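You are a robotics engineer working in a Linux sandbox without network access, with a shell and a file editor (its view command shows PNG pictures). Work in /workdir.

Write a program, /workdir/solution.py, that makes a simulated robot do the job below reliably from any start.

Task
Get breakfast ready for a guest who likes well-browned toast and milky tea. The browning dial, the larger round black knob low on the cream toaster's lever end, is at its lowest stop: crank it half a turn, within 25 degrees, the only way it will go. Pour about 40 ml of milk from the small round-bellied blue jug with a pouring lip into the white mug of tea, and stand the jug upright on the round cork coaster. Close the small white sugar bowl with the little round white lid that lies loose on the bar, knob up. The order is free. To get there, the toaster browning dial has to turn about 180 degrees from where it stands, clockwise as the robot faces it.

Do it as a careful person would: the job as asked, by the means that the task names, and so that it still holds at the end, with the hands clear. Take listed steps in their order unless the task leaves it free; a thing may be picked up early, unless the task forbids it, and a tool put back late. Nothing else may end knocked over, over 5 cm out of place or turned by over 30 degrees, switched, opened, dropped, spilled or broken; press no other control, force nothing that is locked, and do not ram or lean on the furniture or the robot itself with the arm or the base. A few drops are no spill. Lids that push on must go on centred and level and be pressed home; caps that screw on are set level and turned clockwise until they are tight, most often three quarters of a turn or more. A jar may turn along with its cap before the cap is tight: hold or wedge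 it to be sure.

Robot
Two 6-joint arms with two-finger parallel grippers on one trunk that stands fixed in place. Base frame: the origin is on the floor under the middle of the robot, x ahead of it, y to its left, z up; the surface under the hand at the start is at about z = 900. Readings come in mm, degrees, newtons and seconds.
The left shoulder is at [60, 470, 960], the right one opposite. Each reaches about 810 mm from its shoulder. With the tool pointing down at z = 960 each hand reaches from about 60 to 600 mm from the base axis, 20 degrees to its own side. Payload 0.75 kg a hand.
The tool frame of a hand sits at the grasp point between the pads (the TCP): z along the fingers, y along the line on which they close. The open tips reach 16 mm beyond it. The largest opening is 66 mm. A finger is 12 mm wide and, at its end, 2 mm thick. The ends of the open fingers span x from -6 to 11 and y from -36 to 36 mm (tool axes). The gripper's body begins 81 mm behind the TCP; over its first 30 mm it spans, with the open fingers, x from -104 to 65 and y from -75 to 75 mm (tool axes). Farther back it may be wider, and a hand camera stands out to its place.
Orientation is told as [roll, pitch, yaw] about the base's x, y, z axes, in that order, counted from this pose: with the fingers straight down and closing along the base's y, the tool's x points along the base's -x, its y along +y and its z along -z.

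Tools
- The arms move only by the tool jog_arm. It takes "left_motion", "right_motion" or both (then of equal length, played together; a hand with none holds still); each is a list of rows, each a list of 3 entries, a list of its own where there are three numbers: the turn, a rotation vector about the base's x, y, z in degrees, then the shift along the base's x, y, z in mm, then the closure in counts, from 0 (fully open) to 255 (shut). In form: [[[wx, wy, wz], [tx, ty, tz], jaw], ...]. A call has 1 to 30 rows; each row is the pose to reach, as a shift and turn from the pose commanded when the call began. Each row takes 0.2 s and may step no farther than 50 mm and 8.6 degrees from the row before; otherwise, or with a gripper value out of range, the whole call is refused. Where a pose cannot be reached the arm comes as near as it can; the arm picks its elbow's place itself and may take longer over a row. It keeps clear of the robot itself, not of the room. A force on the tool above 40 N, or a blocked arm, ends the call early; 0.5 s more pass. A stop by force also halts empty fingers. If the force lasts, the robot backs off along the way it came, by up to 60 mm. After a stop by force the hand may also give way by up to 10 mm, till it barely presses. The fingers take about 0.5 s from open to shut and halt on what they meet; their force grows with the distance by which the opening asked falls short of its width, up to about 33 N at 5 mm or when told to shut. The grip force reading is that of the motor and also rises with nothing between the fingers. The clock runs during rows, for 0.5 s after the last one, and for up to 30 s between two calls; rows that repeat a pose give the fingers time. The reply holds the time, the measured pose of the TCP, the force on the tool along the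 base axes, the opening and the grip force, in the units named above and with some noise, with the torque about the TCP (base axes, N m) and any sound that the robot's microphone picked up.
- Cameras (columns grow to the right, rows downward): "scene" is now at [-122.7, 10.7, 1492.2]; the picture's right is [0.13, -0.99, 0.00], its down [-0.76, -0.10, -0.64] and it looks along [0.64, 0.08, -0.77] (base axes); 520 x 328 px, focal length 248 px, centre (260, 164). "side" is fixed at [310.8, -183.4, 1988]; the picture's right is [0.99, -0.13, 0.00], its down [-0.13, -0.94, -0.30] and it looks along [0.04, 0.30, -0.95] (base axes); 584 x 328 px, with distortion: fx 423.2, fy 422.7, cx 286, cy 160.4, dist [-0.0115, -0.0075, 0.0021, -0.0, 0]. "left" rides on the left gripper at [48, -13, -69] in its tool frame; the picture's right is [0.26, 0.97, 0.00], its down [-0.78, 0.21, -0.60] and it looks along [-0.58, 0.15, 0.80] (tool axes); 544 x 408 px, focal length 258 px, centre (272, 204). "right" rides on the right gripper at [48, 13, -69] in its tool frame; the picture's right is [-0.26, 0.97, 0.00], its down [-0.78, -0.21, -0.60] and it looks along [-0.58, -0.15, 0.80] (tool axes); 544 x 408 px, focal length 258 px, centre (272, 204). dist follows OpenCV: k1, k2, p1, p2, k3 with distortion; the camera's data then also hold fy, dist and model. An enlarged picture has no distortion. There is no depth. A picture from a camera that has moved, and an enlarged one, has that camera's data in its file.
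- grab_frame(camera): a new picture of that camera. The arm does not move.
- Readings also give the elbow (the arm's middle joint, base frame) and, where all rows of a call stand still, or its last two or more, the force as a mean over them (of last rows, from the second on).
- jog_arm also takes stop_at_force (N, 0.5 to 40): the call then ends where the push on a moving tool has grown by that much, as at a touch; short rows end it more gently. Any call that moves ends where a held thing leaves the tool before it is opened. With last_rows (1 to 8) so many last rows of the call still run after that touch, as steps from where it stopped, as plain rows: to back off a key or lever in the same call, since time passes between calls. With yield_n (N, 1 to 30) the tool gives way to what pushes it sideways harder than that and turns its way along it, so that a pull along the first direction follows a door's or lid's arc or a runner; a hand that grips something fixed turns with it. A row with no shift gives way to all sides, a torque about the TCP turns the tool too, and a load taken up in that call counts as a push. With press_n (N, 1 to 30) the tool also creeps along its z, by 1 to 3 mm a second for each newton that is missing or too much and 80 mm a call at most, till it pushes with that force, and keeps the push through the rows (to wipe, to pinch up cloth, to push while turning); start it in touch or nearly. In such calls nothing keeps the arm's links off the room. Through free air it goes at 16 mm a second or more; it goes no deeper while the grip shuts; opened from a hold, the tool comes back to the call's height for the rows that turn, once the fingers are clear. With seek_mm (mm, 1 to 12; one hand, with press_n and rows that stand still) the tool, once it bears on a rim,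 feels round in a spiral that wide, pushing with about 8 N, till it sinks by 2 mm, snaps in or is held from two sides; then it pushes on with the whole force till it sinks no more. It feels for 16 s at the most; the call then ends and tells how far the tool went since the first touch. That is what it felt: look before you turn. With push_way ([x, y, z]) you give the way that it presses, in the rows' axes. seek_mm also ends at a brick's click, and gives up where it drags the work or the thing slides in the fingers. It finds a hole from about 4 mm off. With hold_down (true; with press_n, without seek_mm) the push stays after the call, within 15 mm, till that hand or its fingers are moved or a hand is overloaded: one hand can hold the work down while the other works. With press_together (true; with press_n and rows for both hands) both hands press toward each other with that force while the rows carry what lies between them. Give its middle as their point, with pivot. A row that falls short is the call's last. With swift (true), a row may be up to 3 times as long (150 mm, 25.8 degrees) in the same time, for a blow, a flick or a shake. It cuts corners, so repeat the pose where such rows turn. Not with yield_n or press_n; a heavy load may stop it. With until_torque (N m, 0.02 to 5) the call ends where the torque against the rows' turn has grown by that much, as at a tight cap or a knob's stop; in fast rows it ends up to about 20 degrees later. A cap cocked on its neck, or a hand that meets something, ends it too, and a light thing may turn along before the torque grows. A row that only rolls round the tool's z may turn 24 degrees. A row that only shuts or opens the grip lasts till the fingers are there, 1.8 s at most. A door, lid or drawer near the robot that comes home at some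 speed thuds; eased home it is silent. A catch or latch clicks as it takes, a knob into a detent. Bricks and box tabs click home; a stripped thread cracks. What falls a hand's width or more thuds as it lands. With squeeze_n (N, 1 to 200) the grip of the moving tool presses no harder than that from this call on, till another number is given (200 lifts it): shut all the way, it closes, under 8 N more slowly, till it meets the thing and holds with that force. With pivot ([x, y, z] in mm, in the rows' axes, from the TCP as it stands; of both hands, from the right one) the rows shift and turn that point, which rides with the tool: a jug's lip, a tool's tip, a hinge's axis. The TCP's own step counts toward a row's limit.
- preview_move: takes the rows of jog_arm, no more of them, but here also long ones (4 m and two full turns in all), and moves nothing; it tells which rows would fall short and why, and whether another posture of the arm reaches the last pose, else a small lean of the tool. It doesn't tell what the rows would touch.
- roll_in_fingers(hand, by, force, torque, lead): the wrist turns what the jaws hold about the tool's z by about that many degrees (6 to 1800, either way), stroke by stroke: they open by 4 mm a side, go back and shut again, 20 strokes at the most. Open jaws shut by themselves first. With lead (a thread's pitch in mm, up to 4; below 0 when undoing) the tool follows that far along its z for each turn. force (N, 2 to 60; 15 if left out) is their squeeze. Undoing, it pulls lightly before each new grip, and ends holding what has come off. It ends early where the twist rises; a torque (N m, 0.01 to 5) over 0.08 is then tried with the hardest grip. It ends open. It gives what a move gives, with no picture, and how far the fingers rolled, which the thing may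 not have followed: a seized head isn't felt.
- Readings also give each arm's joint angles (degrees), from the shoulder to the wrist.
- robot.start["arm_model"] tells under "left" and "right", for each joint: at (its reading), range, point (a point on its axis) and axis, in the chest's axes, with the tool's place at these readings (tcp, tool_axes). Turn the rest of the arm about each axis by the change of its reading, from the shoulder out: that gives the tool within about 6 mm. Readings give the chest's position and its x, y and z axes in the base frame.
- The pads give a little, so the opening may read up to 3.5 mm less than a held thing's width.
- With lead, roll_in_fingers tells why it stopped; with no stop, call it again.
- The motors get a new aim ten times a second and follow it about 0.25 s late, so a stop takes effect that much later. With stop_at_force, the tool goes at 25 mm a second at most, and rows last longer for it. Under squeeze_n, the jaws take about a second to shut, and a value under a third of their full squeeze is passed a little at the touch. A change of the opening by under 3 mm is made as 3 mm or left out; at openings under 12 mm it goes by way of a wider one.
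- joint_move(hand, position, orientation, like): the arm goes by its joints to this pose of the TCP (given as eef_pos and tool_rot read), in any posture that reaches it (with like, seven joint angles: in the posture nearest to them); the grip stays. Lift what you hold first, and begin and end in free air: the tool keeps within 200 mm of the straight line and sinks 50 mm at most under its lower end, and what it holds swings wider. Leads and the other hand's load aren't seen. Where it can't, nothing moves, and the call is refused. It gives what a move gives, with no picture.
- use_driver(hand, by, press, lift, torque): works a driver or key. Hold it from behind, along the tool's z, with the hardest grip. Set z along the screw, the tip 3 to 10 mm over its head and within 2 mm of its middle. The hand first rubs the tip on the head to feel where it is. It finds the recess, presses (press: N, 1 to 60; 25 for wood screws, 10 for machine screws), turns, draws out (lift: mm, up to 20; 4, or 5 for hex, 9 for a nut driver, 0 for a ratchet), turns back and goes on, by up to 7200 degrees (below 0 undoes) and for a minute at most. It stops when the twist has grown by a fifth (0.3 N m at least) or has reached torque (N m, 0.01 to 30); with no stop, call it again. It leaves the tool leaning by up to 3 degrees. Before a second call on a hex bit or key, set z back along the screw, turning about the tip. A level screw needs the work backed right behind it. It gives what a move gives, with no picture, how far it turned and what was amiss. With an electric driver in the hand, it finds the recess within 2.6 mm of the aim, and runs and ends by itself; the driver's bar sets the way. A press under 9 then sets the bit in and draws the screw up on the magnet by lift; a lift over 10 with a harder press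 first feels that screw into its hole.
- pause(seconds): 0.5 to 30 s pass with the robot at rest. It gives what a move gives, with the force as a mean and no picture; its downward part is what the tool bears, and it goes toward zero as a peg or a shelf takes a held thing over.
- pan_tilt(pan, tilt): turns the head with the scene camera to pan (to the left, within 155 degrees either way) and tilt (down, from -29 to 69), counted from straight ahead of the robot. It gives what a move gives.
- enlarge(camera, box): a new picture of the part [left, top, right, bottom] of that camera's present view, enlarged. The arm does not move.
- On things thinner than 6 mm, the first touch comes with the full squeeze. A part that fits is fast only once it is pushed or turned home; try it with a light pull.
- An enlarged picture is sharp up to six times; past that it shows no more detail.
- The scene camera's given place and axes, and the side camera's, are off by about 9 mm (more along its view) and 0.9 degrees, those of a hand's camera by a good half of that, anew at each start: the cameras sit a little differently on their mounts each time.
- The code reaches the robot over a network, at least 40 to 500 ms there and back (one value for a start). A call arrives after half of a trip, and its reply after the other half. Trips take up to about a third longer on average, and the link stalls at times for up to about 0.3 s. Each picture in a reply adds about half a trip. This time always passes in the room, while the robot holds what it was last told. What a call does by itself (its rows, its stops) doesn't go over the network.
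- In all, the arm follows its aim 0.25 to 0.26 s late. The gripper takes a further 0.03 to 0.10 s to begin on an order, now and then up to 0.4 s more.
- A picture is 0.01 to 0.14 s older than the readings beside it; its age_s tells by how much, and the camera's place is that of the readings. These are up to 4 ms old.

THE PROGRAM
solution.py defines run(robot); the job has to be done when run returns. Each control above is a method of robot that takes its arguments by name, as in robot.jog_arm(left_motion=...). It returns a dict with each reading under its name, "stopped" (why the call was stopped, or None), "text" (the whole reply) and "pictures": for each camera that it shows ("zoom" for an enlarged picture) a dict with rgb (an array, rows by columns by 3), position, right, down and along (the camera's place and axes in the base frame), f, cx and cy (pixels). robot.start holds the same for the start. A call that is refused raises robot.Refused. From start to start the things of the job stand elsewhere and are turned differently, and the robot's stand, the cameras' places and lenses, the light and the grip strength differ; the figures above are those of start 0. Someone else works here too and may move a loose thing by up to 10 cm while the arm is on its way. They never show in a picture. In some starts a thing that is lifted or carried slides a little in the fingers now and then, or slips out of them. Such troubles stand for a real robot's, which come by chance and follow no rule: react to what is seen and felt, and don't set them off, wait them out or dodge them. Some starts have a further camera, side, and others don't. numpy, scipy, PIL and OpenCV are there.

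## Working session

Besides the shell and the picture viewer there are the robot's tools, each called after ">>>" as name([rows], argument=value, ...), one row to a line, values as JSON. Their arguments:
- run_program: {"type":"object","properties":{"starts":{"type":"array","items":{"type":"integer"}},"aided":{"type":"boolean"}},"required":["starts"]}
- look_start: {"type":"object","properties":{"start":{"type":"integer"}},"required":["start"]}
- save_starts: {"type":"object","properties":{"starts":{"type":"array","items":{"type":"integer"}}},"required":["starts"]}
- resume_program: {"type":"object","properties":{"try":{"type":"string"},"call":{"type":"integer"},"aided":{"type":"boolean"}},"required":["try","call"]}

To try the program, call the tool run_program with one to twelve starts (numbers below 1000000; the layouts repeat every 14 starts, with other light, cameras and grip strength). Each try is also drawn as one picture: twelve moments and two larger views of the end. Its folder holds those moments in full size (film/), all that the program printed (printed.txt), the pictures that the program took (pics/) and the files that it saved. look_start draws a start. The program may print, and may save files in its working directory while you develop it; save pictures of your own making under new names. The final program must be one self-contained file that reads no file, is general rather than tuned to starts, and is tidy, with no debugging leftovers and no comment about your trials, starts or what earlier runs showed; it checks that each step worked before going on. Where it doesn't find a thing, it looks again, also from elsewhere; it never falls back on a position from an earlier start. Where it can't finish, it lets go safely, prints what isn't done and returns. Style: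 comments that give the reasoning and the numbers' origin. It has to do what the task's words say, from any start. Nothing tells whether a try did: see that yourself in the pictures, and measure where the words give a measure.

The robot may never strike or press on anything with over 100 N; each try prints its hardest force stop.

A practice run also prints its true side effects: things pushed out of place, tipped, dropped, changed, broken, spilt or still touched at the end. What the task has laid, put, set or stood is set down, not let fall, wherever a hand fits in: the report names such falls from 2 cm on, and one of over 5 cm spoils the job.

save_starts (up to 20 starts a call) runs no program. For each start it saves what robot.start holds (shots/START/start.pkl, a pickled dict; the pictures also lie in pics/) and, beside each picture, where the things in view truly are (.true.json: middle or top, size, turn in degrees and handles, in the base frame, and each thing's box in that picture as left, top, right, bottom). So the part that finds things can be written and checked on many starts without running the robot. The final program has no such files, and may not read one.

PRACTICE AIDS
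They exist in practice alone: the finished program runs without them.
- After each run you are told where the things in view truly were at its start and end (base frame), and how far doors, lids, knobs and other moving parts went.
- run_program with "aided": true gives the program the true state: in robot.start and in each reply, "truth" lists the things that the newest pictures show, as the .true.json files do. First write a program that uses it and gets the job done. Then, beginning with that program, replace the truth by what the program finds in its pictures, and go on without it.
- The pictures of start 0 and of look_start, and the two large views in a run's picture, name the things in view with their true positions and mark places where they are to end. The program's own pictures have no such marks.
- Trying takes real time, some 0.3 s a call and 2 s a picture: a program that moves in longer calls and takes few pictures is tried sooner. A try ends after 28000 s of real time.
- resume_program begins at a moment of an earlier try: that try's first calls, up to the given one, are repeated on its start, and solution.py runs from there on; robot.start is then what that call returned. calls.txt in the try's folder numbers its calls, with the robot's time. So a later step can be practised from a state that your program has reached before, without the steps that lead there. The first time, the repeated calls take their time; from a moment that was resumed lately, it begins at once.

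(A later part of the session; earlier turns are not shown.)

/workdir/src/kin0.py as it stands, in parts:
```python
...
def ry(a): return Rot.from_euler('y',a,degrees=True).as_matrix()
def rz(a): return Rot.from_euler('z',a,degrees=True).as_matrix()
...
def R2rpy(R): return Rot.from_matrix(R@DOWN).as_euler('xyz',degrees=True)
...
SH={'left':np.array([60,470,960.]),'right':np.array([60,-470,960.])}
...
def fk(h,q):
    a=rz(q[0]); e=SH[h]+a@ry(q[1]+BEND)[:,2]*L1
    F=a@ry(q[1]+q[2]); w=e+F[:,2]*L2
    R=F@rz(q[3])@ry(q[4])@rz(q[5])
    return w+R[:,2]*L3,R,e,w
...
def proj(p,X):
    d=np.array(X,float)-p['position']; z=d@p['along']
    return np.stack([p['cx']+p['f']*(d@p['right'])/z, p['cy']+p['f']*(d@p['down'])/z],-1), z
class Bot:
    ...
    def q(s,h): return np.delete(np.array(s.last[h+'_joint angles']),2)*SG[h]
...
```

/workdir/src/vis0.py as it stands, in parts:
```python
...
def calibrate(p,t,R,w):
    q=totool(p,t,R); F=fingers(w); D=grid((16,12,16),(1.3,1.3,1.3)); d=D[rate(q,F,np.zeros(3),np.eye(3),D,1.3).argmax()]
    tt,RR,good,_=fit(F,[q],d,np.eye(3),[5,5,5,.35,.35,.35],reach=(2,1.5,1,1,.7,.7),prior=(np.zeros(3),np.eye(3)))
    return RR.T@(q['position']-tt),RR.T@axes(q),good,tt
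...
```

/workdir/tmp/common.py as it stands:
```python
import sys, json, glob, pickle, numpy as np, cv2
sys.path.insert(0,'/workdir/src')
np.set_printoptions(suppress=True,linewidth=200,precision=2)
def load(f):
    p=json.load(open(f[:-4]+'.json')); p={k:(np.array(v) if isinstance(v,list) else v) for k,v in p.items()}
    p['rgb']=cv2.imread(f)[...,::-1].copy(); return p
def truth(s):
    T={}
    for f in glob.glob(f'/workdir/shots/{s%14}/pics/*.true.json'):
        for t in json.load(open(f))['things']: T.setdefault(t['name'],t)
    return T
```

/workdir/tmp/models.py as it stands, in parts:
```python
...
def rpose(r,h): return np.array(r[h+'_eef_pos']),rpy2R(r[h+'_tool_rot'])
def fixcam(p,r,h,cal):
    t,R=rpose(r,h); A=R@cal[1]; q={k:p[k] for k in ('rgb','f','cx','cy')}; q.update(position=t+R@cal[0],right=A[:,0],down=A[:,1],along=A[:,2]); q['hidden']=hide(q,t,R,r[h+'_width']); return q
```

```bash
cd /workdir/tmp; cat > cal5.py <<'E'
from models import *
def torque(h,q):
    t,R,e,w=fk(h,q); s=SH[h]; ms=[(.8,(s+e)/2,1),(.75,(e+w)/2,2),(.9,w+R[:,2]*95,5)]
    a=rz(q[0]); F=a@ry(q[1]+q[2]); ax=[(s,a[:,2]),(s,a[:,1]),(e,a[:,1]),(w,F[:,2]),(w,(F@rz(q[3]))[:,1]),(w,R[:,2])]
    return np.array([sum(np.cross((c-o)/1000,[0,0,-9.8*m])@x for m,c,k in ms if k>=j) for j,(o,x) in enumerate(ax)])
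for s in (3,9):
  D=pickle.load(open(f'/workdir/runs/006_start{s}/fr.pkl','rb'))
  for h in SH:
    E=[d for d in D if d[0]==h]; q=np.array([d[1] for d in E]); m=np.array([d[2] for d in E]); tau=np.array([torque(h,x) for x in m])[1:]
    dq=np.diff(q,axis=0); e=(m-q)[1:]; ok0=np.abs(e).max(1)<5
    for j in range(6):
        o=[]
        for sg in (1,-1):
            k=ok0&(dq[:,j]*sg>1.9)
            A=np.c_[np.ones(k.sum()),tau[k,j]]; c=np.linalg.lstsq(A,e[k,j],rcond=1e-3)[0]; o.append(f'{sg:+d}: {c[0]:5.2f} {c[1]:+.2f}*tau sd {np.std(e[k,j]-A@c):.2f} n={k.sum()}')
        print(s,h,j+1,*o,'tau',np.round([tau[:,j].min(),tau[:,j].max()],1))
E
python3 cal5.py; head -20 ../runs/006_start3/calls.txt | tail -8; sed -n 42,50p ../runs/006_start3/calls.txt
```

```text
3 left 1 +1: -0.25 +0.00*tau sd 0.34 n=23 -1:  0.26 +0.00*tau sd 0.17 n=24 tau [0. 0.]
3 left 2 +1: -0.23 +0.03*tau sd 0.25 n=22 -1:  0.58 +0.25*tau sd 0.27 n=24 tau [1.5 7.6]
3 left 3 +1:  1.41 -0.33*tau sd 0.43 n=23 -1: -0.24 +0.35*tau sd 0.56 n=24 tau [3.  4.4]
3 left 4 +1: -0.20 +0.70*tau sd 0.20 n=23 -1:  0.24 +0.70*tau sd 0.21 n=24 tau [-0.7  0.6]
3 left 5 +1: -0.24 -0.34*tau sd 0.27 n=23 -1:  0.53 -0.48*tau sd 0.30 n=25 tau [-0.1  0.7]
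3 left 6 +1: -0.13 -0.00*tau sd 0.30 n=21 -1:  0.28 +0.00*tau sd 0.28 n=25 tau [-0.  0.]
3 right 1 +1: -0.30 +0.00*tau sd 0.24 n=19 -1:  0.09 +0.00*tau sd 0.23 n=19 tau [0. 0.]
3 right 2 +1: -1.12 +0.23*tau sd 0.36 n=17 -1:  0.62 +0.28*tau sd 0.37 n=21 tau [1.4 8.1]
3 right 3 +1:  0.31 -0.14*tau sd 0.61 n=20 -1: -4.38 +1.29*tau sd 1.10 n=18 tau [3.1 4.4]
3 right 4 +1: -0.23 +0.74*tau sd 0.21 n=19 -1:  0.32 +0.60*tau sd 0.31 n=20 tau [-0.8  0.4]
3 right 5 +1: -0.02 -0.45*tau sd 0.28 n=17 -1:  0.32 +0.82*tau sd 0.52 n=21 tau [-0.   0.6]
3 right 6 +1: -0.53 +0.00*tau sd 0.29 n=17 -1:  0.02 +0.00*tau sd 0.28 n=21 tau [-0.  0.]
9 left 1 +1: -0.11 +0.00*tau sd 0.33 n=23 -1:  0.21 +0.00*tau sd 0.18 n=24 tau [0. 0.]
9 left 2 +1: -0.37 +0.10*tau sd 0.25 n=22 -1:  0.56 +0.26*tau sd 0.37 n=24 tau [1.4 7.6]
9 left 3 +1: -1.92 +0.41*tau sd 0.67 n=23 -1:  0.35 +0.14*tau sd 0.61 n=24 tau [3.  4.4]
9 left 4 +1: -0.37 +0.49*tau sd 0.32 n=23 -1:  0.28 +0.80*tau sd 0.16 n=24 tau [-0.7  0.6]
9 left 5 +1: -0.29 +0.56*tau sd 0.40 n=23 -1:  0.32 +0.12*tau sd 0.36 n=25 tau [-0.1  0.7]
9 left 6 +1: -0.20 -0.00*tau sd 0.33 n=21 -1:  0.41 +0.00*tau sd 0.38 n=25 tau [-0.  0.]
9 right 1 +1: -0.29 +0.00*tau sd 0.23 n=19 -1:  0.19 +0.00*tau sd 0.17 n=19 tau [0. 0.]
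9 right 2 +1:  0.49 -0.08*tau sd 0.43 n=17 -1:  1.19 +0.13*tau sd 0.37 n=21 tau [1.5 8. ]
9 right 3 +1: -0.66 +0.15*tau sd 0.81 n=20 -1:  2.59 -0.40*tau sd 1.03 n=18 tau [3.1 4.4]
9 right 4 +1: -0.15 +1.03*tau sd 0.19 n=19 -1:  0.29 +0.69*tau sd 0.27 n=20 tau [-0.8  0.4]
9 right 5 +1: -0.57 +0.73*tau sd 0.41 n=17 -1:  0.04 +0.81*tau sd 0.47 n=21 tau [-0.1  0.6]
9 right 6 +1: -0.36 -0.00*tau sd 0.33 n=17 -1:  0.20 +0.00*tau sd 0.33 n=21 tau [-0.  0.]
13 13.4 s jog_arm
14 14.2 s jog_arm
15 15.0 s jog_arm
16 15.9 s jog_arm
17 16.7 s jog_arm
18 17.5 s jog_arm
19 18.3 s jog_arm
20 19.1 s jog_arm
42 42.7 s jog_arm
43 46.1 s jog_arm
44 47.1 s jog_arm
45 50.6 s jog_arm
46 51.7 s jog_arm
47 53.8 s jog_arm
48 54.9 s jog_arm
49 57.5 s jog_arm
50 58.5 s jog_arm
```

```bash
cd /workdir/tmp; cat > cal6.py <<'E'
from models import *
s=1; st=pickle.load(open(f'/workdir/shots/{s}/start.pkl','rb')); T=truth(s)
cal={h:calibrate(st['pictures'][h],*rpose(st,h),st[h+'_width']) for h in SH}
log={l[0]:l for l in pickle.load(open(f'/workdir/runs/004_start{s}/log.pkl','rb'))}
err={a[2]:a for a in pickle.load(open('err.pkl','rb')) if a[0]==1}
def cam(n,h,key,e=None):
    r=dict(log[n][3])
    if e is not None:
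        a=err[e]; t,R=rpose(r,h); r[h+'_eef_pos']=t+a[6]-a[4]; r[h+'_tool_rot']=R2rpy(a[7]@a[5].T@R)
    return fixcam(r['pictures'][key],r,h,cal[h])
def rect(p,o,a,b,ur,vr,S=3):
    u,v=np.meshgrid(np.arange(*ur,1/S),np.arange(vr[1],vr[0],-1/S)); uv,_=proj(p,o+u[...,None]*a+v[...,None]*b)
    im=cv2.remap(p['rgb'],(uv[...,0]-.5).astype('f4'),(uv[...,1]-.5).astype('f4'),cv2.INTER_CUBIC)
    for k in range(ur[0],ur[1],10): im[::4,(k-ur[0])*S]=(0,255,255) if k else (255,0,0)
    for k in range(vr[1],vr[0],-10): im[(vr[1]-k)*S,::4]=(0,255,255) if k else (255,0,0)
    return im
if __name__=='__main__':
    D=np.array([638,250,938.])
    a=rect(cam(22,'left','left',4),D,np.array([0,-1,0]),np.array([0,0,1]),(-130,70),(-50,170))
    b=rect(cam(68,'right','zoom',67),D+[0,30,0],np.array([1,0,0]),np.array([0,0,1]),(-70,70),(-50,170))
    c=rect(cam(4,'left','left',4),D,np.array([0,-1,0]),np.array([0,0,1]),(-130,70),(-50,170))
    cv2.imwrite('a.png',np.hstack([a,b,c])[...,::-1])
E
python3 cal6.py
```

```text
(no output)
```

View /workdir/tmp/a.png

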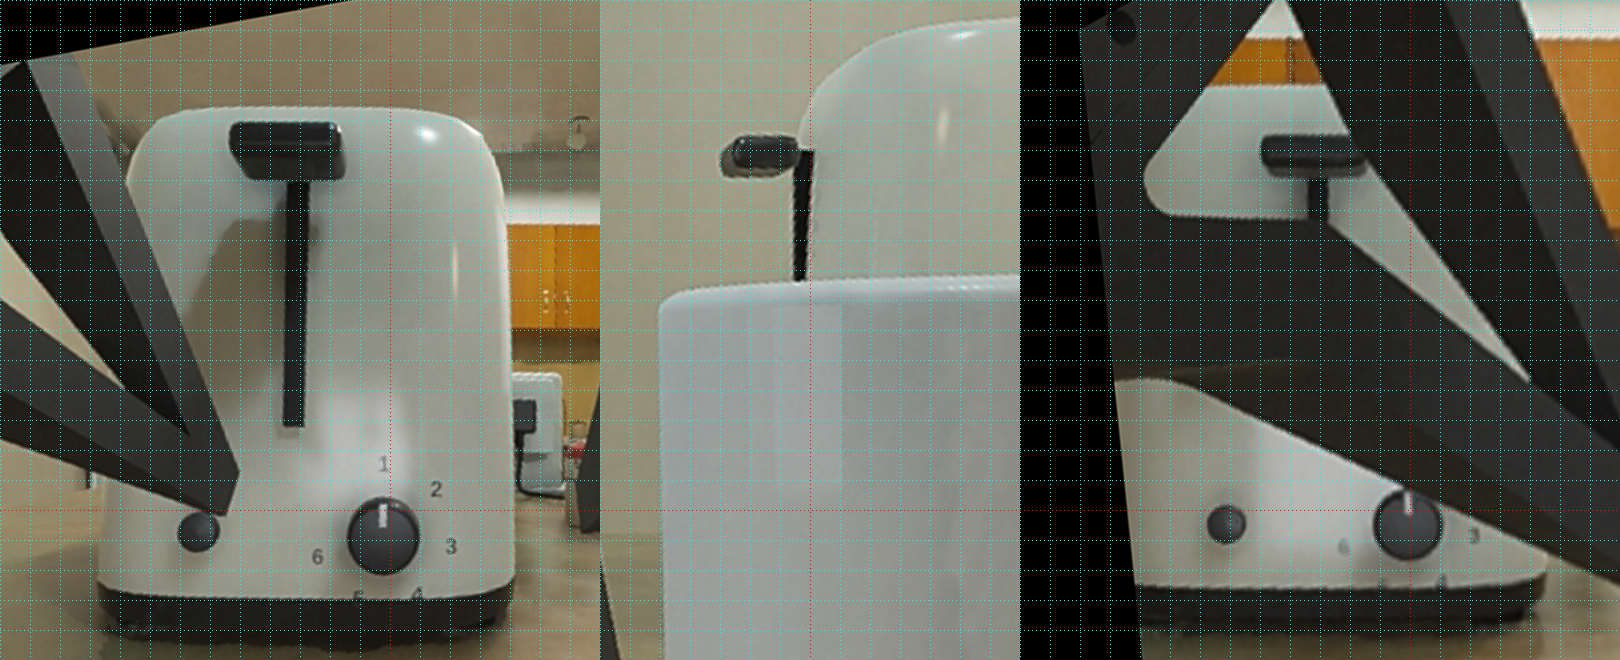

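```bash
cd /workdir; ls; ls src tmp runs; cat src/kin0.py
```

```text
pics
runs
shots
solution.py
src
start0
tmp
runs:
002_start0
003_start0
004_start1
005_start0
005_start13
005_start2
005_start3
005_start5
006_start3
006_start9

src:
kin0.py
vis0.py

tmp:
a.png
b.png
cal1.py
cal2.py
cal3.py
cal4.py
cal5.py
cal6.py
common.py
e1.py
e2.py
e3.py
e4.py
err.pkl
f1.py
m0.png
m1.png
models.py
mont.py
o_0004.png
o_1006.png
o_1013.png
o_1020.png
o_1052.png
o_1059.png
o_1066.png
o_1074.png
o_1081.png
o_f0.png
o_f1.png
o_f2.png
o_f3.png
o_g27.png
o_g61.png
prof.py
shapes.json
summ.py
watchdog.py
import numpy as np, pickle, math
from scipy.spatial.transform import Rotation as Rot
def rx(a): return Rot.from_euler('x',a,degrees=True).as_matrix()
def ry(a): return Rot.from_euler('y',a,degrees=True).as_matrix()
def rz(a): return Rot.from_euler('z',a,degrees=True).as_matrix()
def rotvec(R): return Rot.from_matrix(R).as_rotvec(degrees=True)
def from_rotvec(w): return Rot.from_rotvec(w,degrees=True).as_matrix()
DOWN=np.diag([-1.,1,-1])
def rpy2R(rpy): return Rot.from_euler('xyz',rpy,degrees=True).as_matrix()@DOWN
def R2rpy(R): return Rot.from_matrix(R@DOWN).as_euler('xyz',degrees=True)
L1,L2,L3,BEND=305.9,300.,199.7,11.23
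LO=np.array([-175,-104,2,-175,-105,-175.]);HI=np.array([175,70,178,175,126,175.])
SH={'left':np.array([60,470,960.]),'right':np.array([60,-470,960.])}
SG={'left':np.array([-1,1,1,-1,1,-1.]),'right':np.ones(6)}
def fk(h,q):
    a=rz(q[0]); e=SH[h]+a@ry(q[1]+BEND)[:,2]*L1
    F=a@ry(q[1]+q[2]); w=e+F[:,2]*L2
    R=F@rz(q[3])@ry(q[4])@rz(q[5])
    return w+R[:,2]*L3,R,e,w
def ik(h,p,R,flip=False):
    d=p-R[:,2]*L3-SH[h]; D=np.linalg.norm(d)
    if D>L1+L2-.5: return None
    q1=math.degrees(math.atan2(d[1],d[0])); t=math.degrees(math.atan2(math.hypot(d[0],d[1]),d[2]))
    a=math.degrees(math.acos((L1*L1+D*D-L2*L2)/(2*L1*D))); b=math.degrees(math.acos((L2*L2+D*D-L1*L1)/(2*L2*D)))
    q2=t-a-BEND; q3=t+b-q2
    W=(rz(q1)@ry(q2+q3)).T@R
    s=-1 if flip else 1
    q5=s*math.degrees(math.acos(np.clip(W[2,2],-1,1)))
    q4=math.degrees(math.atan2(s*W[1,2],s*W[0,2])); q6=math.degrees(math.atan2(s*W[2,1],-s*W[2,0]))
    q=np.array([q1,q2,q3,q4,q5,q6])
    return q if np.all(q>=LO) and np.all(q<=HI) else None
def tool(az,el,roll=0):
    "fingers point to azimuth az, el degrees below level"
    return rz(az)@ry(90+el)@rz(roll)
def proj(p,X):
    d=np.array(X,float)-p['position']; z=d@p['along']
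    return np.stack([p['cx']+p['f']*(d@p['right'])/z, p['cy']+p['f']*(d@p['down'])/z],-1), z
class Bot:
    def __init__(s,robot):
        s.r=robot; s.last=dict(robot.start); s.log=[]; s.n=0
        s.cmd={h:s.pose(h) for h in SH}; s.jaw={h:0 for h in SH}; s.truth=robot.start.get('truth')
    def pose(s,h): return np.array(s.last[h+'_eef_pos']),rpy2R(s.last[h+'_tool_rot'])
    def q(s,h): return np.delete(np.array(s.last[h+'_joint angles']),2)*SG[h]
    def call(s,name,**k):
        r=getattr(s.r,name)(**k); s.n+=1
        s.last.update(r)
        s.log.append((s.n,name,k,{a:b for a,b in s.last.items() if a!='arm_model'}|{'pictures':r.get('pictures',{}),'truth':r.get('truth')},dict(s.cmd)))
        if r.get('truth'): s.truth=r['truth']
        if r.get('stopped'): print('STOPPED',s.n,r['stopped'])
        return r
    def rows(s,h,poses,jaw=None,**k):
        if jaw is not None: s.jaw[h]=jaw
        for i in range(0,len(poses),30):
            p0,R0=s.cmd[h]; ch=poses[i:i+30]
            rows=[[rotvec(R@R0.T).tolist(),(p-p0).tolist(),int(s.jaw[h])] for p,R in ch]
            s.cmd[h]=ch[-1]
            r=s.call('jog_arm',**{h+'_motion':rows},**k)
            if r['stopped']: s.cmd[h]=s.pose(h); break
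        return r
    def line(s,h,p,R,step=30,turn=6,**k):
        p0,R0=s.cmd[h]; w=rotvec(R@R0.T); p=np.array(p,float)
        n=max(1,int(np.ceil(max(np.linalg.norm(p-p0)/step,np.linalg.norm(w)/turn))))
        return s.rows(h,[(p0+(p-p0)*t,from_rotvec(w*t)@R0) for t in np.arange(1,n+1)/n],**k)
    def joints(s,h,p,R,flip=False,**k):
        q1=ik(h,np.array(p,float),R,flip); q0=ik(h,*s.cmd[h],s.q(h)[4]<0)
        if q1 is None: print('no ik',h,p); return None
        n=max(1,int(np.ceil(np.abs(q1-q0).max()/6)))
        for _ in range(80):
            P=[fk(h,q0+(q1-q0)*t)[:2] for t in np.arange(n+1)/n]
            if all(np.linalg.norm(a[0]-b[0])<40 and np.linalg.norm(rotvec(a[1]@b[1].T))<8 for a,b in zip(P,P[1:])): break
            n+=1
        return s.rows(h,P[1:],**k)
    def report(s,h,tag=''):
        p,R=s.pose(h); pc,Rc=s.cmd[h]; qc=ik(h,pc,Rc,s.q(h)[4]<0)
        print(tag,s.n,'t',s.last['t'],h,p,'dp',np.round(p-pc,1),'dr',np.round(rotvec(R@Rc.T),1),'q',s.q(h),'dq',None if qc is None else np.round(s.q(h)-qc,1),'F',s.last[h+'_force'],'w',s.last[h+'_width'],s.last[h+'_gripper_force'])
    def grab(s,cam): return s.call('grab_frame',camera=cam)['pictures'][cam]
    def camera(s,cam):
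        p=dict(s.r.start['pictures'][cam])
        if cam in SH:
            st=s.r.start; p0=np.array(st[cam+'_eef_pos']); R0=rpy2R(st[cam+'_tool_rot']); t,R=s.pose(cam); D=R@R0.T
            p.update(position=t+D@(p['position']-p0),right=D@p['right'],down=D@p['down'],along=D@p['along'])
        return p
    def zoom(s,cam,X,half):
        p=s.camera(cam); uv,z=proj(p,X); H,W=p['rgb'].shape[:2]
        hh=min(p['f']*half/z,H/2); hw=hh*W/H
        u=np.clip(uv[0],hw,W-hw); v=np.clip(uv[1],hh,H-hh)
        return s.call('enlarge',camera=cam,box=[int(round(x)) for x in (u-hw,v-hh,u+hw,v+hh)])['pictures']['zoom']
    def thing(s,n): return [t for t in s.truth if t['name']==n][0]
    def save(s): pickle.dump(s.log,open('log.pkl','wb'))
def camrel(b,h):
    st=b.r.start; p=st['pictures'][h]; R0=rpy2R(st[h+'_tool_rot'])
    return R0.T@(p['position']-st[h+'_eef_pos']), R0.T@np.array([p['right'],p['down'],p['along']]).T
def settle(b,h,p,R,n=3):
    for i in range(n):
        pm,Rm=b.pose(h); pc,Rc=b.cmd[h]
        if np.linalg.norm(p-pm)<2: break
        b.line(h,pc+(p-pm),R@Rm.T@Rc)
def goto(b,h,p,R,high=1150):
    p=np.array(p,float); pc,Rc=b.cmd[h]
    if pc[2]<high-10: 
        up=np.array([pc[0],pc[1],high])
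        for _ in range(12):
            if ik(h,up,Rc) is None: up[:2]+=(SH[h][:2]-up[:2])*.03
        b.line(h,up,Rc)
    up=np.array([p[0],p[1],max(high,p[2])])
    if ik(h,p,R) is None: print('unreachable',h,p); return False
    for i in range(20):
        if ik(h,up,R) is None: up[:2]+=(SH[h][:2]-up[:2])*.03
    b.joints(h,up,R); b.line(h,p+[0,0,8],R); settle(b,h,p,R,1); return True
def view(b,h,X,az,el,dist,zc):
    "camera dist from X (level), at height zc, tool at el"
    c,Rc=camrel(b,h); R=tool(az,el); a=R@Rc[:,2]; a=a[:2]/np.linalg.norm(a[:2])
    C=np.r_[np.array(X[:2])-a*dist,zc]
    return goto(b,h,C-R@c,R)
```

```bash
cd /workdir; cat src/vis0.py; cat tmp/common.py tmp/models.py tmp/shapes.json tmp/watchdog.py
```

```text
import cv2
from scipy.interpolate import PchipInterpolator, CubicSpline

def unit(v): 
    v=np.asarray(v,float); return v/np.linalg.norm(v,axis=-1,keepdims=True)

def smooth(points,n=5,kind=PchipInterpolator):
    points=np.asarray(points,float)
    s=np.r_[0,np.cumsum(np.linalg.norm(np.diff(points,axis=0),axis=1)**.7)]
    t=np.interp(np.arange((len(points)-1)*n+1)/n,np.arange(len(points)),s)
    return kind(s,points)(t)

class Shape:
    def __init__(s,profile,handle=None,tube=(4,5.5),lip=None,tint=(0,0,0),n=5):
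        s.profile=smooth(profile,n); s.lip=lip; s.tint=np.array(tint,float); s.tube=tube
        r,z=s.profile.T[...,None]; a=np.radians(np.arange(0,361,5.))[None]
        s.height=z.max(); r=r+s.bulge(a,z)*np.clip(r/20,0,1)
        s.grids=[np.stack([r*np.cos(a),r*np.sin(a),z+0*a],-1)]
        s.handle=None
        if handle is not None:
            c=smooth(handle,8,CubicSpline); t=unit(np.gradient(c,axis=0)); a=np.radians(np.arange(0,361,20.))[None,:,None]
            s.handle=c; C=np.c_[c[:,0],0*c[:,0],c[:,1]][:,None]; N=np.c_[-t[:,1],0*t[:,0],t[:,0]][:,None]
            s.grids.append(C+N*tube[0]*np.cos(a)-np.array([0,1,0])*tube[1]*np.sin(a))
        s.normals=[unit(np.cross(np.gradient(g,axis=1),np.gradient(g,axis=0))+1e-9) for g in s.grids]
        s.solid=np.zeros((600,400),np.uint8)
        cv2.fillPoly(s.solid,[np.round(np.r_[s.profile,[[0,s.profile[-1,1]],[0,s.profile[0,1]]]]*4*16).astype(np.int32)],1,shift=4)
        if handle is not None:
            m=np.ones((600,400),np.uint8); cv2.polylines(m,[np.round(c*4*16).astype(np.int32)],False,0,shift=4)
            s.hdist=cv2.distanceTransform(m,cv2.DIST_L2,5)/4
    def bulge(s,a,z):
        if s.lip is None: return 0*a*z
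        A,wid,z0,pw=s.lip
        off=np.degrees(np.abs(np.abs((a+np.pi)%(2*np.pi)-np.pi)-np.pi))
        return A*np.exp(-(off/wid)**2)*np.clip((z-z0)/(100-z0),0,1.2)**pw
    def inside(s,X):
        x,y,z=np.moveaxis(X,-1,0); r=np.hypot(x,y)
        if s.lip is not None: r=np.maximum(r-s.bulge(np.arctan2(y,x),z),0)
        j=np.clip(np.round(z*4),0,599).astype(int)
        hit=(s.solid[j,np.clip(np.round(r*4),0,399).astype(int)]>0)
        if s.handle is not None:
            hit|=(s.hdist[j,np.clip(np.round(x*4),0,399).astype(int)]/s.tube[0])**2+(y/s.tube[1])**2<1
        return hit&(z>=0)
    def contour(s,eye,gap=2.,index=False):
        P=[];N=[];I=[]
        for k,(g,n) in enumerate(zip(s.grids,s.normals)):
            f=np.einsum('ijk,ijk->ij',n,g-eye)
            for di,dj in ((1,0),(0,1)):
                a=f[:f.shape[0]-di,:f.shape[1]-dj]; b=f[di:,dj:]
                i,j=np.nonzero(a*b<0); t=(a[i,j]/(a[i,j]-b[i,j]))[:,None]
                P.append(g[i,j]*(1-t)+g[i+di,j+dj]*t); N.append(n[i,j]*(1-t)+n[i+di,j+dj]*t)
                I.append(np.c_[0*i+k,i,j,i+di,j+dj,t])
        P=np.vstack(P);N=unit(np.vstack(N));I=np.vstack(I)
        _,k=np.unique(np.round(P/gap).astype(int)@[1,1000,1000000],return_index=True); P,N,I=P[k],N[k],I[k]
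        d=unit(eye-P); steps=np.r_[.5,np.arange(2,130,2.)][:,None,None]
        seen=~s.inside(P+N*.7+d*steps).any(0)
        P,N,I,d=P[seen],N[seen],I[seen],d[seen]
        outer=~s.inside(P+N*1.2-d*steps).any(0)
        return (P,N,outer,I) if index else (P,N,outer)

def axes(p): return np.array([p['right'],p['down'],p['along']]).T
def features(p):
    if 'feat' not in p:
        g=np.log(cv2.GaussianBlur(p['rgb'].astype(np.float32),(0,0),.8)+20)
        r,gg,b=np.moveaxis(g,-1,0)
        p['feat']=np.dstack([(r+gg+b)/3,1.5*(b-r),1.5*(gg-(r+b)/2)]).astype(np.float32)
    return p['feat']
def project_edges(p,X,N):
    uv,z=proj(p,X); A=axes(p)
    n=unit((N@A)[:,:2]+1e-9)
    g=(n[:,:1]*(p['f']*A[:,0]-(uv[:,:1]-p['cx'])*A[:,2])+n[:,1:]*(p['f']*A[:,1]-(uv[:,1:]-p['cy'])*A[:,2]))/z[:,None]
    return uv,n,g
def search(p,uv,n,reach,tint,outer):
    F=features(p); H,W=F.shape[:2]
    st=max(.5,reach/16); s=np.arange(-reach-st,reach+1.5*st,st); t=np.c_[-n[:,1],n[:,0]]
    prof=0
    for k in (-1.5,0,1.5):
        q=(uv[:,None]-.5+s[None,:,None]*n[:,None]+k*t[:,None]).astype(np.float32)
        prof=prof+cv2.remap(F,q[...,0],q[...,1],cv2.INTER_LINEAR,borderMode=cv2.BORDER_REPLICATE)/3
    d=(prof[:,:-2]-prof[:,2:])/(2*st); s=s[1:-1]
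    m=np.linalg.norm(d,axis=-1)
    if np.any(tint):
        agree=d@unit(tint)/(m+1e-6)
        m=np.where(outer[:,None],m*(.55+.45*np.clip(agree*2,-1,1)),m)
    peak=np.zeros_like(m,bool); peak[:,1:-1]=(m[:,1:-1]>=m[:,:-2])&(m[:,1:-1]>m[:,2:])
    score=peak*np.sqrt(m)*np.exp(-.5*(s/(.8*reach))**2)
    k=np.clip(score.argmax(1),1,len(s)-2); i=np.arange(len(k))
    a,b,c=m[i,k-1],m[i,k],m[i,k+1]
    off=s[k]+st*np.clip(.5*(a-c)/np.minimum(a-2*b+c,-1e-9),-.5,.5)
    w=np.clip((b-.008)/.03,0,1)*peak[i,k]
    w*=(uv[:,0]>3)&(uv[:,0]<W-3)&(uv[:,1]>3)&(uv[:,1]<H-3)
    if p.get('hidden') is not None:
        w*=p['hidden'][np.clip(uv[:,1],0,H-1).astype(int),np.clip(uv[:,0],0,W-1).astype(int)]==0
    return off,w
def slopes(p,k):
    key=('slopes',k)
    if key not in p:
        F=features(p)
        if k>1: F=cv2.resize(cv2.GaussianBlur(F,(0,0),.7*k),None,fx=1/k,fy=1/k,interpolation=cv2.INTER_AREA)
        gy,gx=np.gradient(F,axis=(0,1)); G=np.dstack([gx,gy])
        if p.get('hidden') is not None: G[cv2.resize(p['hidden'],G.shape[1::-1],interpolation=cv2.INTER_NEAREST)>0]=0
        G[[0,-1]]=0; G[:,[0,-1]]=0; p[key]=G
    return p[key]
def rate(p,shape,t,R,shifts,step):
    P,N,o=shape.contour(R.T@(p['position']-t),3.); X=P@R.T+t; uv,n,g=project_edges(p,X,N@R.T)
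    k=max(1,int(round(.7*step*np.median(np.linalg.norm(g,axis=1))))); G=slopes(p,k); S=np.zeros(len(shifts)); A=axes(p)
    C=(X-p['position'])@A; D=(shifts@A).astype(np.float32); tint=unit(shape.tint)
    for c,(a,b),oo in zip(C,n,o):
        q=c+D; z=np.maximum(q[:,2],1)
        u=np.clip((p['cx']+p['f']*q[:,0]/z)/k,0,G.shape[1]-1).astype(int); v=np.clip((p['cy']+p['f']*q[:,1]/z)/k,0,G.shape[0]-1).astype(int)
        g=G[v,u]; d=-(a*g[:,:3]+b*g[:,3:]); e=np.sum(d*d,1); x=np.sum((a*g[:,3:]-b*g[:,:3])**2,1)
        sc=e/(e+4*x+.03**2)
        if oo: sc*=.55+.45*np.clip(2*(d@tint)/(np.sqrt(e)+1e-6),-1,1)
        S+=sc
    return S/len(C)
def grid(reach,step):
    g=np.meshgrid(*[np.arange(-int(r/s),int(r/s)+1)*s for r,s in zip(reach,step)]); return np.stack(g,-1).reshape(-1,len(reach))
class Group:
    def __init__(s,items,origin): s.items=[(a,t-origin,R) for a,t,R in items]; s.tint=np.zeros(3); s.height=0
    def contour(s,eye,gap=2.):
        o=[]
        for a,t,R in s.items:
            P,N,k=a.contour(R.T@(eye-t),gap); o.append((P@R.T+t,N@R.T,k))
        return [np.concatenate(x) for x in zip(*o)]
def fit(shape,pics,t,R,sig,reach=(4,3,2,1.5,1,1),coarse=0,prior=None):
    t=np.array(t,float); t0,R0=prior or (t.copy(),R.copy())
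    if coarse:
        p=pics[0]; e=unit(t+R[:,2]*shape.height/2-p['position']); a=unit(np.cross(e,p['down'])); B=np.array([a,np.cross(e,a),e])
        D=grid((coarse,coarse,coarse*.6),(2,2,8))@B; t=t+D[rate(p,shape,t,R,D,2).argmax()]
    for L in reach:
        J=[];r=[];w=[]
        for p in pics:
            P,N,o=shape.contour(R.T@(p['position']-t)); X=P@R.T; uv,n,g=project_edges(p,X+t,N@R.T)
            k=np.linalg.norm(g,axis=1); off,ww=search(p,uv,n,max(2.,L*np.median(k)),shape.tint,o)
            J.append(np.c_[g,np.radians(np.cross(X,g))]/k[:,None]); r.append(off/k); w.append(ww)
        J,r,w=np.vstack(J),np.concatenate(r),np.concatenate(w)
        e=np.r_[t0-t,rotvec(R0@R.T)]; W=1/np.array(sig,float)**2; x=np.zeros(6)
        for sc in (L/2,L/3,L/4,L/4):
            ww=w/(1+((r-J@x)/sc)**2)**2/max(sc,.5)**2/4
            Hs=(J.T*ww)@J+np.diag(W); x=np.linalg.solve(Hs,(J.T*ww)@r+W*e)
        t=t+x[:3]; R=from_rotvec(x[3:])@R
    return t,R,float(np.mean(w*(np.abs(r-J@x)<.6))),np.sqrt(np.diag(np.linalg.inv(Hs)))
def draw(p,items,scale=1):
    im=cv2.resize(p['rgb'],None,fx=scale,fy=scale,interpolation=cv2.INTER_CUBIC)
    for shape,t,R in items:
        P,N,o=shape.contour(R.T@(p['position']-t)); uv,_=proj(p,P@R.T+t)
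        for (u,v),oo in zip(uv*scale-.5,o):
            if abs(u)<5000 and abs(v)<5000: cv2.circle(im,(int(round(u)),int(round(v))),1 if scale>1 else 0,(255,0,0) if oo else (0,255,0),-1)
    return im
class Wire:
    "fixed edges: each is (polyline, direction that leads out of the thing)"
    def __init__(s,edges,tint,height=0):
        s.tint=np.array(tint,float); s.height=height; P=[];T=[];O=[]
        for a,b,out,n in edges:
            a=np.array(a,float);b=np.array(b,float); t=(np.arange(n)+.5)[:,None]/n
            P.append(a+(b-a)*t); T.append(np.tile(unit(b-a),(n,1))); O.append(np.tile(out,(n,1)))
        s.P,s.T,s.O=map(np.vstack,(P,T,O))
    def contour(s,eye,gap=2.):
        N=unit(np.cross(s.T,s.P-eye)); N*=np.sign(np.sum(N*s.O,1))[:,None]
        return s.P,N,np.ones(len(N),bool)

def fingers(w):
    E=[]
    for s in (1,-1):
        f=lambda x,u,z:(x,s*(w/2+u),z)
        E+=[(f(8.6,2,16),f(15.7,16.5,-18),(1,s,0),24),(f(7.6,-.1,16),f(-.1,-.1,16.2),(0,-s,1),12),(f(-1.1,-.1,16.2),f(-23,6,-45),(-1,-s,0),36)]
    return Wire(E,(-1,0,0))
def totool(p,t,R):
    q={k:p[k] for k in ('rgb','f','cx','cy')}; q['position']=R.T@(p['position']-t)
    for k in ('right','down','along'): q[k]=R.T@p[k]
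    return q
def calibrate(p,t,R,w):
    q=totool(p,t,R); F=fingers(w); D=grid((16,12,16),(1.3,1.3,1.3)); d=D[rate(q,F,np.zeros(3),np.eye(3),D,1.3).argmax()]
    tt,RR,good,_=fit(F,[q],d,np.eye(3),[5,5,5,.35,.35,.35],reach=(2,1.5,1,1,.7,.7),prior=(np.zeros(3),np.eye(3)))
    return RR.T@(q['position']-tt),RR.T@axes(q),good,tt
def hide(p,t,R,w):
    m=np.zeros(p['rgb'].shape[:2],np.uint8)
    for s in (1,-1):
        for part in ([(9,0,16),(9,2,16),(-1,0,16),(-1,2,16),(22,5,-45),(22,28,-45),(-23,6,-45),(-23,28,-45)],
                     [(16,3,-18),(16,16,-18),(29,5,-37),(29,24,-37),(30,6,-52),(30,26,-52),(-26,7,-55),(-26,30,-55),(10,7,-70),(10,30,-70),(-26,9,-85),(-26,30,-85)]):
            X=np.array([(x,s*(w/2+u),z) for x,u,z in part])@R.T+t; uv,z=proj(p,X)
            cv2.fillConvexPoly(m,cv2.convexHull(np.clip(uv[z>3],-2e4,2e4).astype(np.int32)),1)
    return cv2.dilate(m,np.ones((7,7),np.uint8))
import sys, json, glob, pickle, numpy as np, cv2
sys.path.insert(0,'/workdir/src')
np.set_printoptions(suppress=True,linewidth=200,precision=2)
def load(f):
    p=json.load(open(f[:-4]+'.json')); p={k:(np.array(v) if isinstance(v,list) else v) for k,v in p.items()}
    p['rgb']=cv2.imread(f)[...,::-1].copy(); return p
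def truth(s):
    T={}
    for f in glob.glob(f'/workdir/shots/{s%14}/pics/*.true.json'):
        for t in json.load(open(f))['things']: T.setdefault(t['name'],t)
    return T
from common import *
exec(open('/workdir/src/kin0.py').read()); exec(open('/workdir/src/vis0.py').read())
M={
'milk jug':dict(profile=[(20,0),(25,0),(27,2),(31,11),(35,21),(37.5,34),(36,47),(31.5,62),(29.3,73),(29,82),(29.8,91),(31,98.2),(30.6,99.5),(29.4,100),(28.2,99.5),(27.8,98.2),(26.6,91),(25.8,82),(26.1,73),(28.3,62),(32.8,47),(34.3,34),(31.8,21),(24,5)],
  handle=[(27,76),(35,82),(48,87),(66,80),(73.5,62),(67,42),(52,28),(33,24)],tube=(4,5.5),lip=(7.5,25,70,1.6),tint=(0,1,0)),
'mug':dict(profile=[(25,0),(33,0),(36,2),(37.3,6),(38,45),(38.7,85),(39,93),(38.5,94.5),(37,95),(35.5,94.5),(35,93),(34.7,85),(34,45),(33,10)],
  handle=[(36,74),(44,78),(55,79),(68,70),(73,54),(68,36),(54,22),(36,17)],tube=(4,6),tint=(1,.7,0)),
'sugar bowl':dict(profile=[(20,0),(27,0),(28,1),(29,4.5),(35,12),(42,23),(44.5,34),(43,46),(39.5,55),(38.3,58),(39,62.5),(38.3,64.3),(36.5,65),(34.8,64.3),(34.2,62.5),(34.3,58),(36,53),(40,40)],tint=(1,.7,0)),
'sugar bowl lid':dict(profile=[(28,0),(32,0),(33,1),(33,6),(34,7),(38,7),(39,8.5),(38,10.3),(30,13.5),(18,17),(8,19),(6,20.5),(5.3,23.5),(7,27),(9.3,31),(8.3,34.5),(5,36),(0,36)],tint=(1,.7,0)),
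'coaster':dict(profile=[(40,0),(49,0),(50,1),(50,5),(49,6),(40,6)],tint=(1,-.5,0)),
}
OFF={'milk jug':20.,'mug':19.}
def true_pose(T,n):
    t=T[n]; R=rz(t['yaw']); return np.array([*t['centre'][:2],900.])-R[:,0]*OFF.get(n,0),R
import os
if os.path.exists('/workdir/tmp/shapes.json'): M=json.load(open('/workdir/tmp/shapes.json'))
SHP={n:Shape(**m) for n,m in M.items()}
OFF={'milk jug':18.5,'mug':19.}
def rpose(r,h): return np.array(r[h+'_eef_pos']),rpy2R(r[h+'_tool_rot'])
def fixcam(p,r,h,cal):
    t,R=rpose(r,h); A=R@cal[1]; q={k:p[k] for k in ('rgb','f','cx','cy')}; q.update(position=t+R@cal[0],right=A[:,0],down=A[:,1],along=A[:,2]); q['hidden']=hide(q,t,R,r[h+'_width']); return q
{"milk jug": {"profile": [[20.0, -0.0], [26.4, -0.0], [27.8, 1.5], [31.1, 10.9], [34.4, 21.2], [37.3, 35.0], [36.1, 46.9], [32.5, 62.2], [30.2, 73.2], [29.2, 81.6], [29.8, 91.0], [31.0, 98.4], [30.6, 99.4], [29.4, 100.0], [28.3, 99.4], [27.8, 98.2], [26.6, 91.0], [25.8, 82.0], [26.3, 73.0], [28.2, 62.0], [32.3, 46.9], [34.4, 34.0], [31.8, 21.0], [24.0, 5.0]], "handle": [[27.6, 75.3], [35.3, 83.2], [46.1, 87.7], [65.0, 79.9], [71.0, 62.5], [62.9, 44.9], [50.0, 32.1], [33.0, 23.4]], "tube": [4.1, 6.5], "lip": [8.4, 19.7, 67.6, 1.2], "tint": [0, 1, 0]}, "mug": {"profile": [[25.0, -0.0], [32.7, 0.0], [36.3, 2.0], [37.6, 5.6], [38.4, 45.0], [39.1, 85.0], [39.2, 93.0], [38.3, 94.2], [36.7, 95.0], [35.8, 94.3], [35.1, 93.0], [34.1, 85.0], [33.7, 45.0], [33.0, 10.0]], "handle": [[37.9, 72.6], [44.6, 79.0], [53.7, 80.4], [66.7, 69.6], [70.0, 53.6], [64.1, 38.5], [52.2, 23.8], [36.0, 17.5]], "tube": [4.5, 7.5], "tint": [1, 0.7, 0]}, "sugar bowl": {"profile": [[20.0, -0.0], [28.4, -0.0], [28.6, 0.9], [29.5, 4.2], [35.0, 12.0], [42.4, 23.1], [44.4, 33.7], [41.8, 45.7], [38.9, 54.8], [37.9, 58.2], [38.8, 63.3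], [38.3, 64.3], [36.4, 65.0], [35.2, 64.0], [34.4, 62.5], [33.9, 58.1], [36.4, 53.3], [40.0, 40.0]], "tint": [1, 0.7, 0]}, "sugar bowl lid": {"profile": [[28.0, -0.0], [32.2, -0.0], [33.0, 1.0], [33.0, 6.0], [34.0, 7.0], [38.3, 7.0], [38.9, 8.6], [38.3, 10.3], [30.1, 13.5], [18.1, 17.3], [8.2, 19.5], [5.9, 20.6], [5.1, 23.7], [7.5, 26.6], [9.8, 30.5], [8.4, 34.5], [5.1, 36.0], [-0.0, 36.0]], "tint": [1, 0.7, 0]}, "coaster": {"profile": [[40, 0], [49, 0], [50, 1], [50, 5], [49, 6], [40, 6]], "tint": [1, -0.5, 0]}}import threading as _th, os as _os, sys as _sys, faulthandler as _fh
def _bark():
    print('WATCHDOG: real time limit', flush=True); _fh.dump_traceback(file=_sys.stdout); _os._exit(3)
_w=_th.Timer(1200,_bark); _w.daemon=True; _w.start()
```

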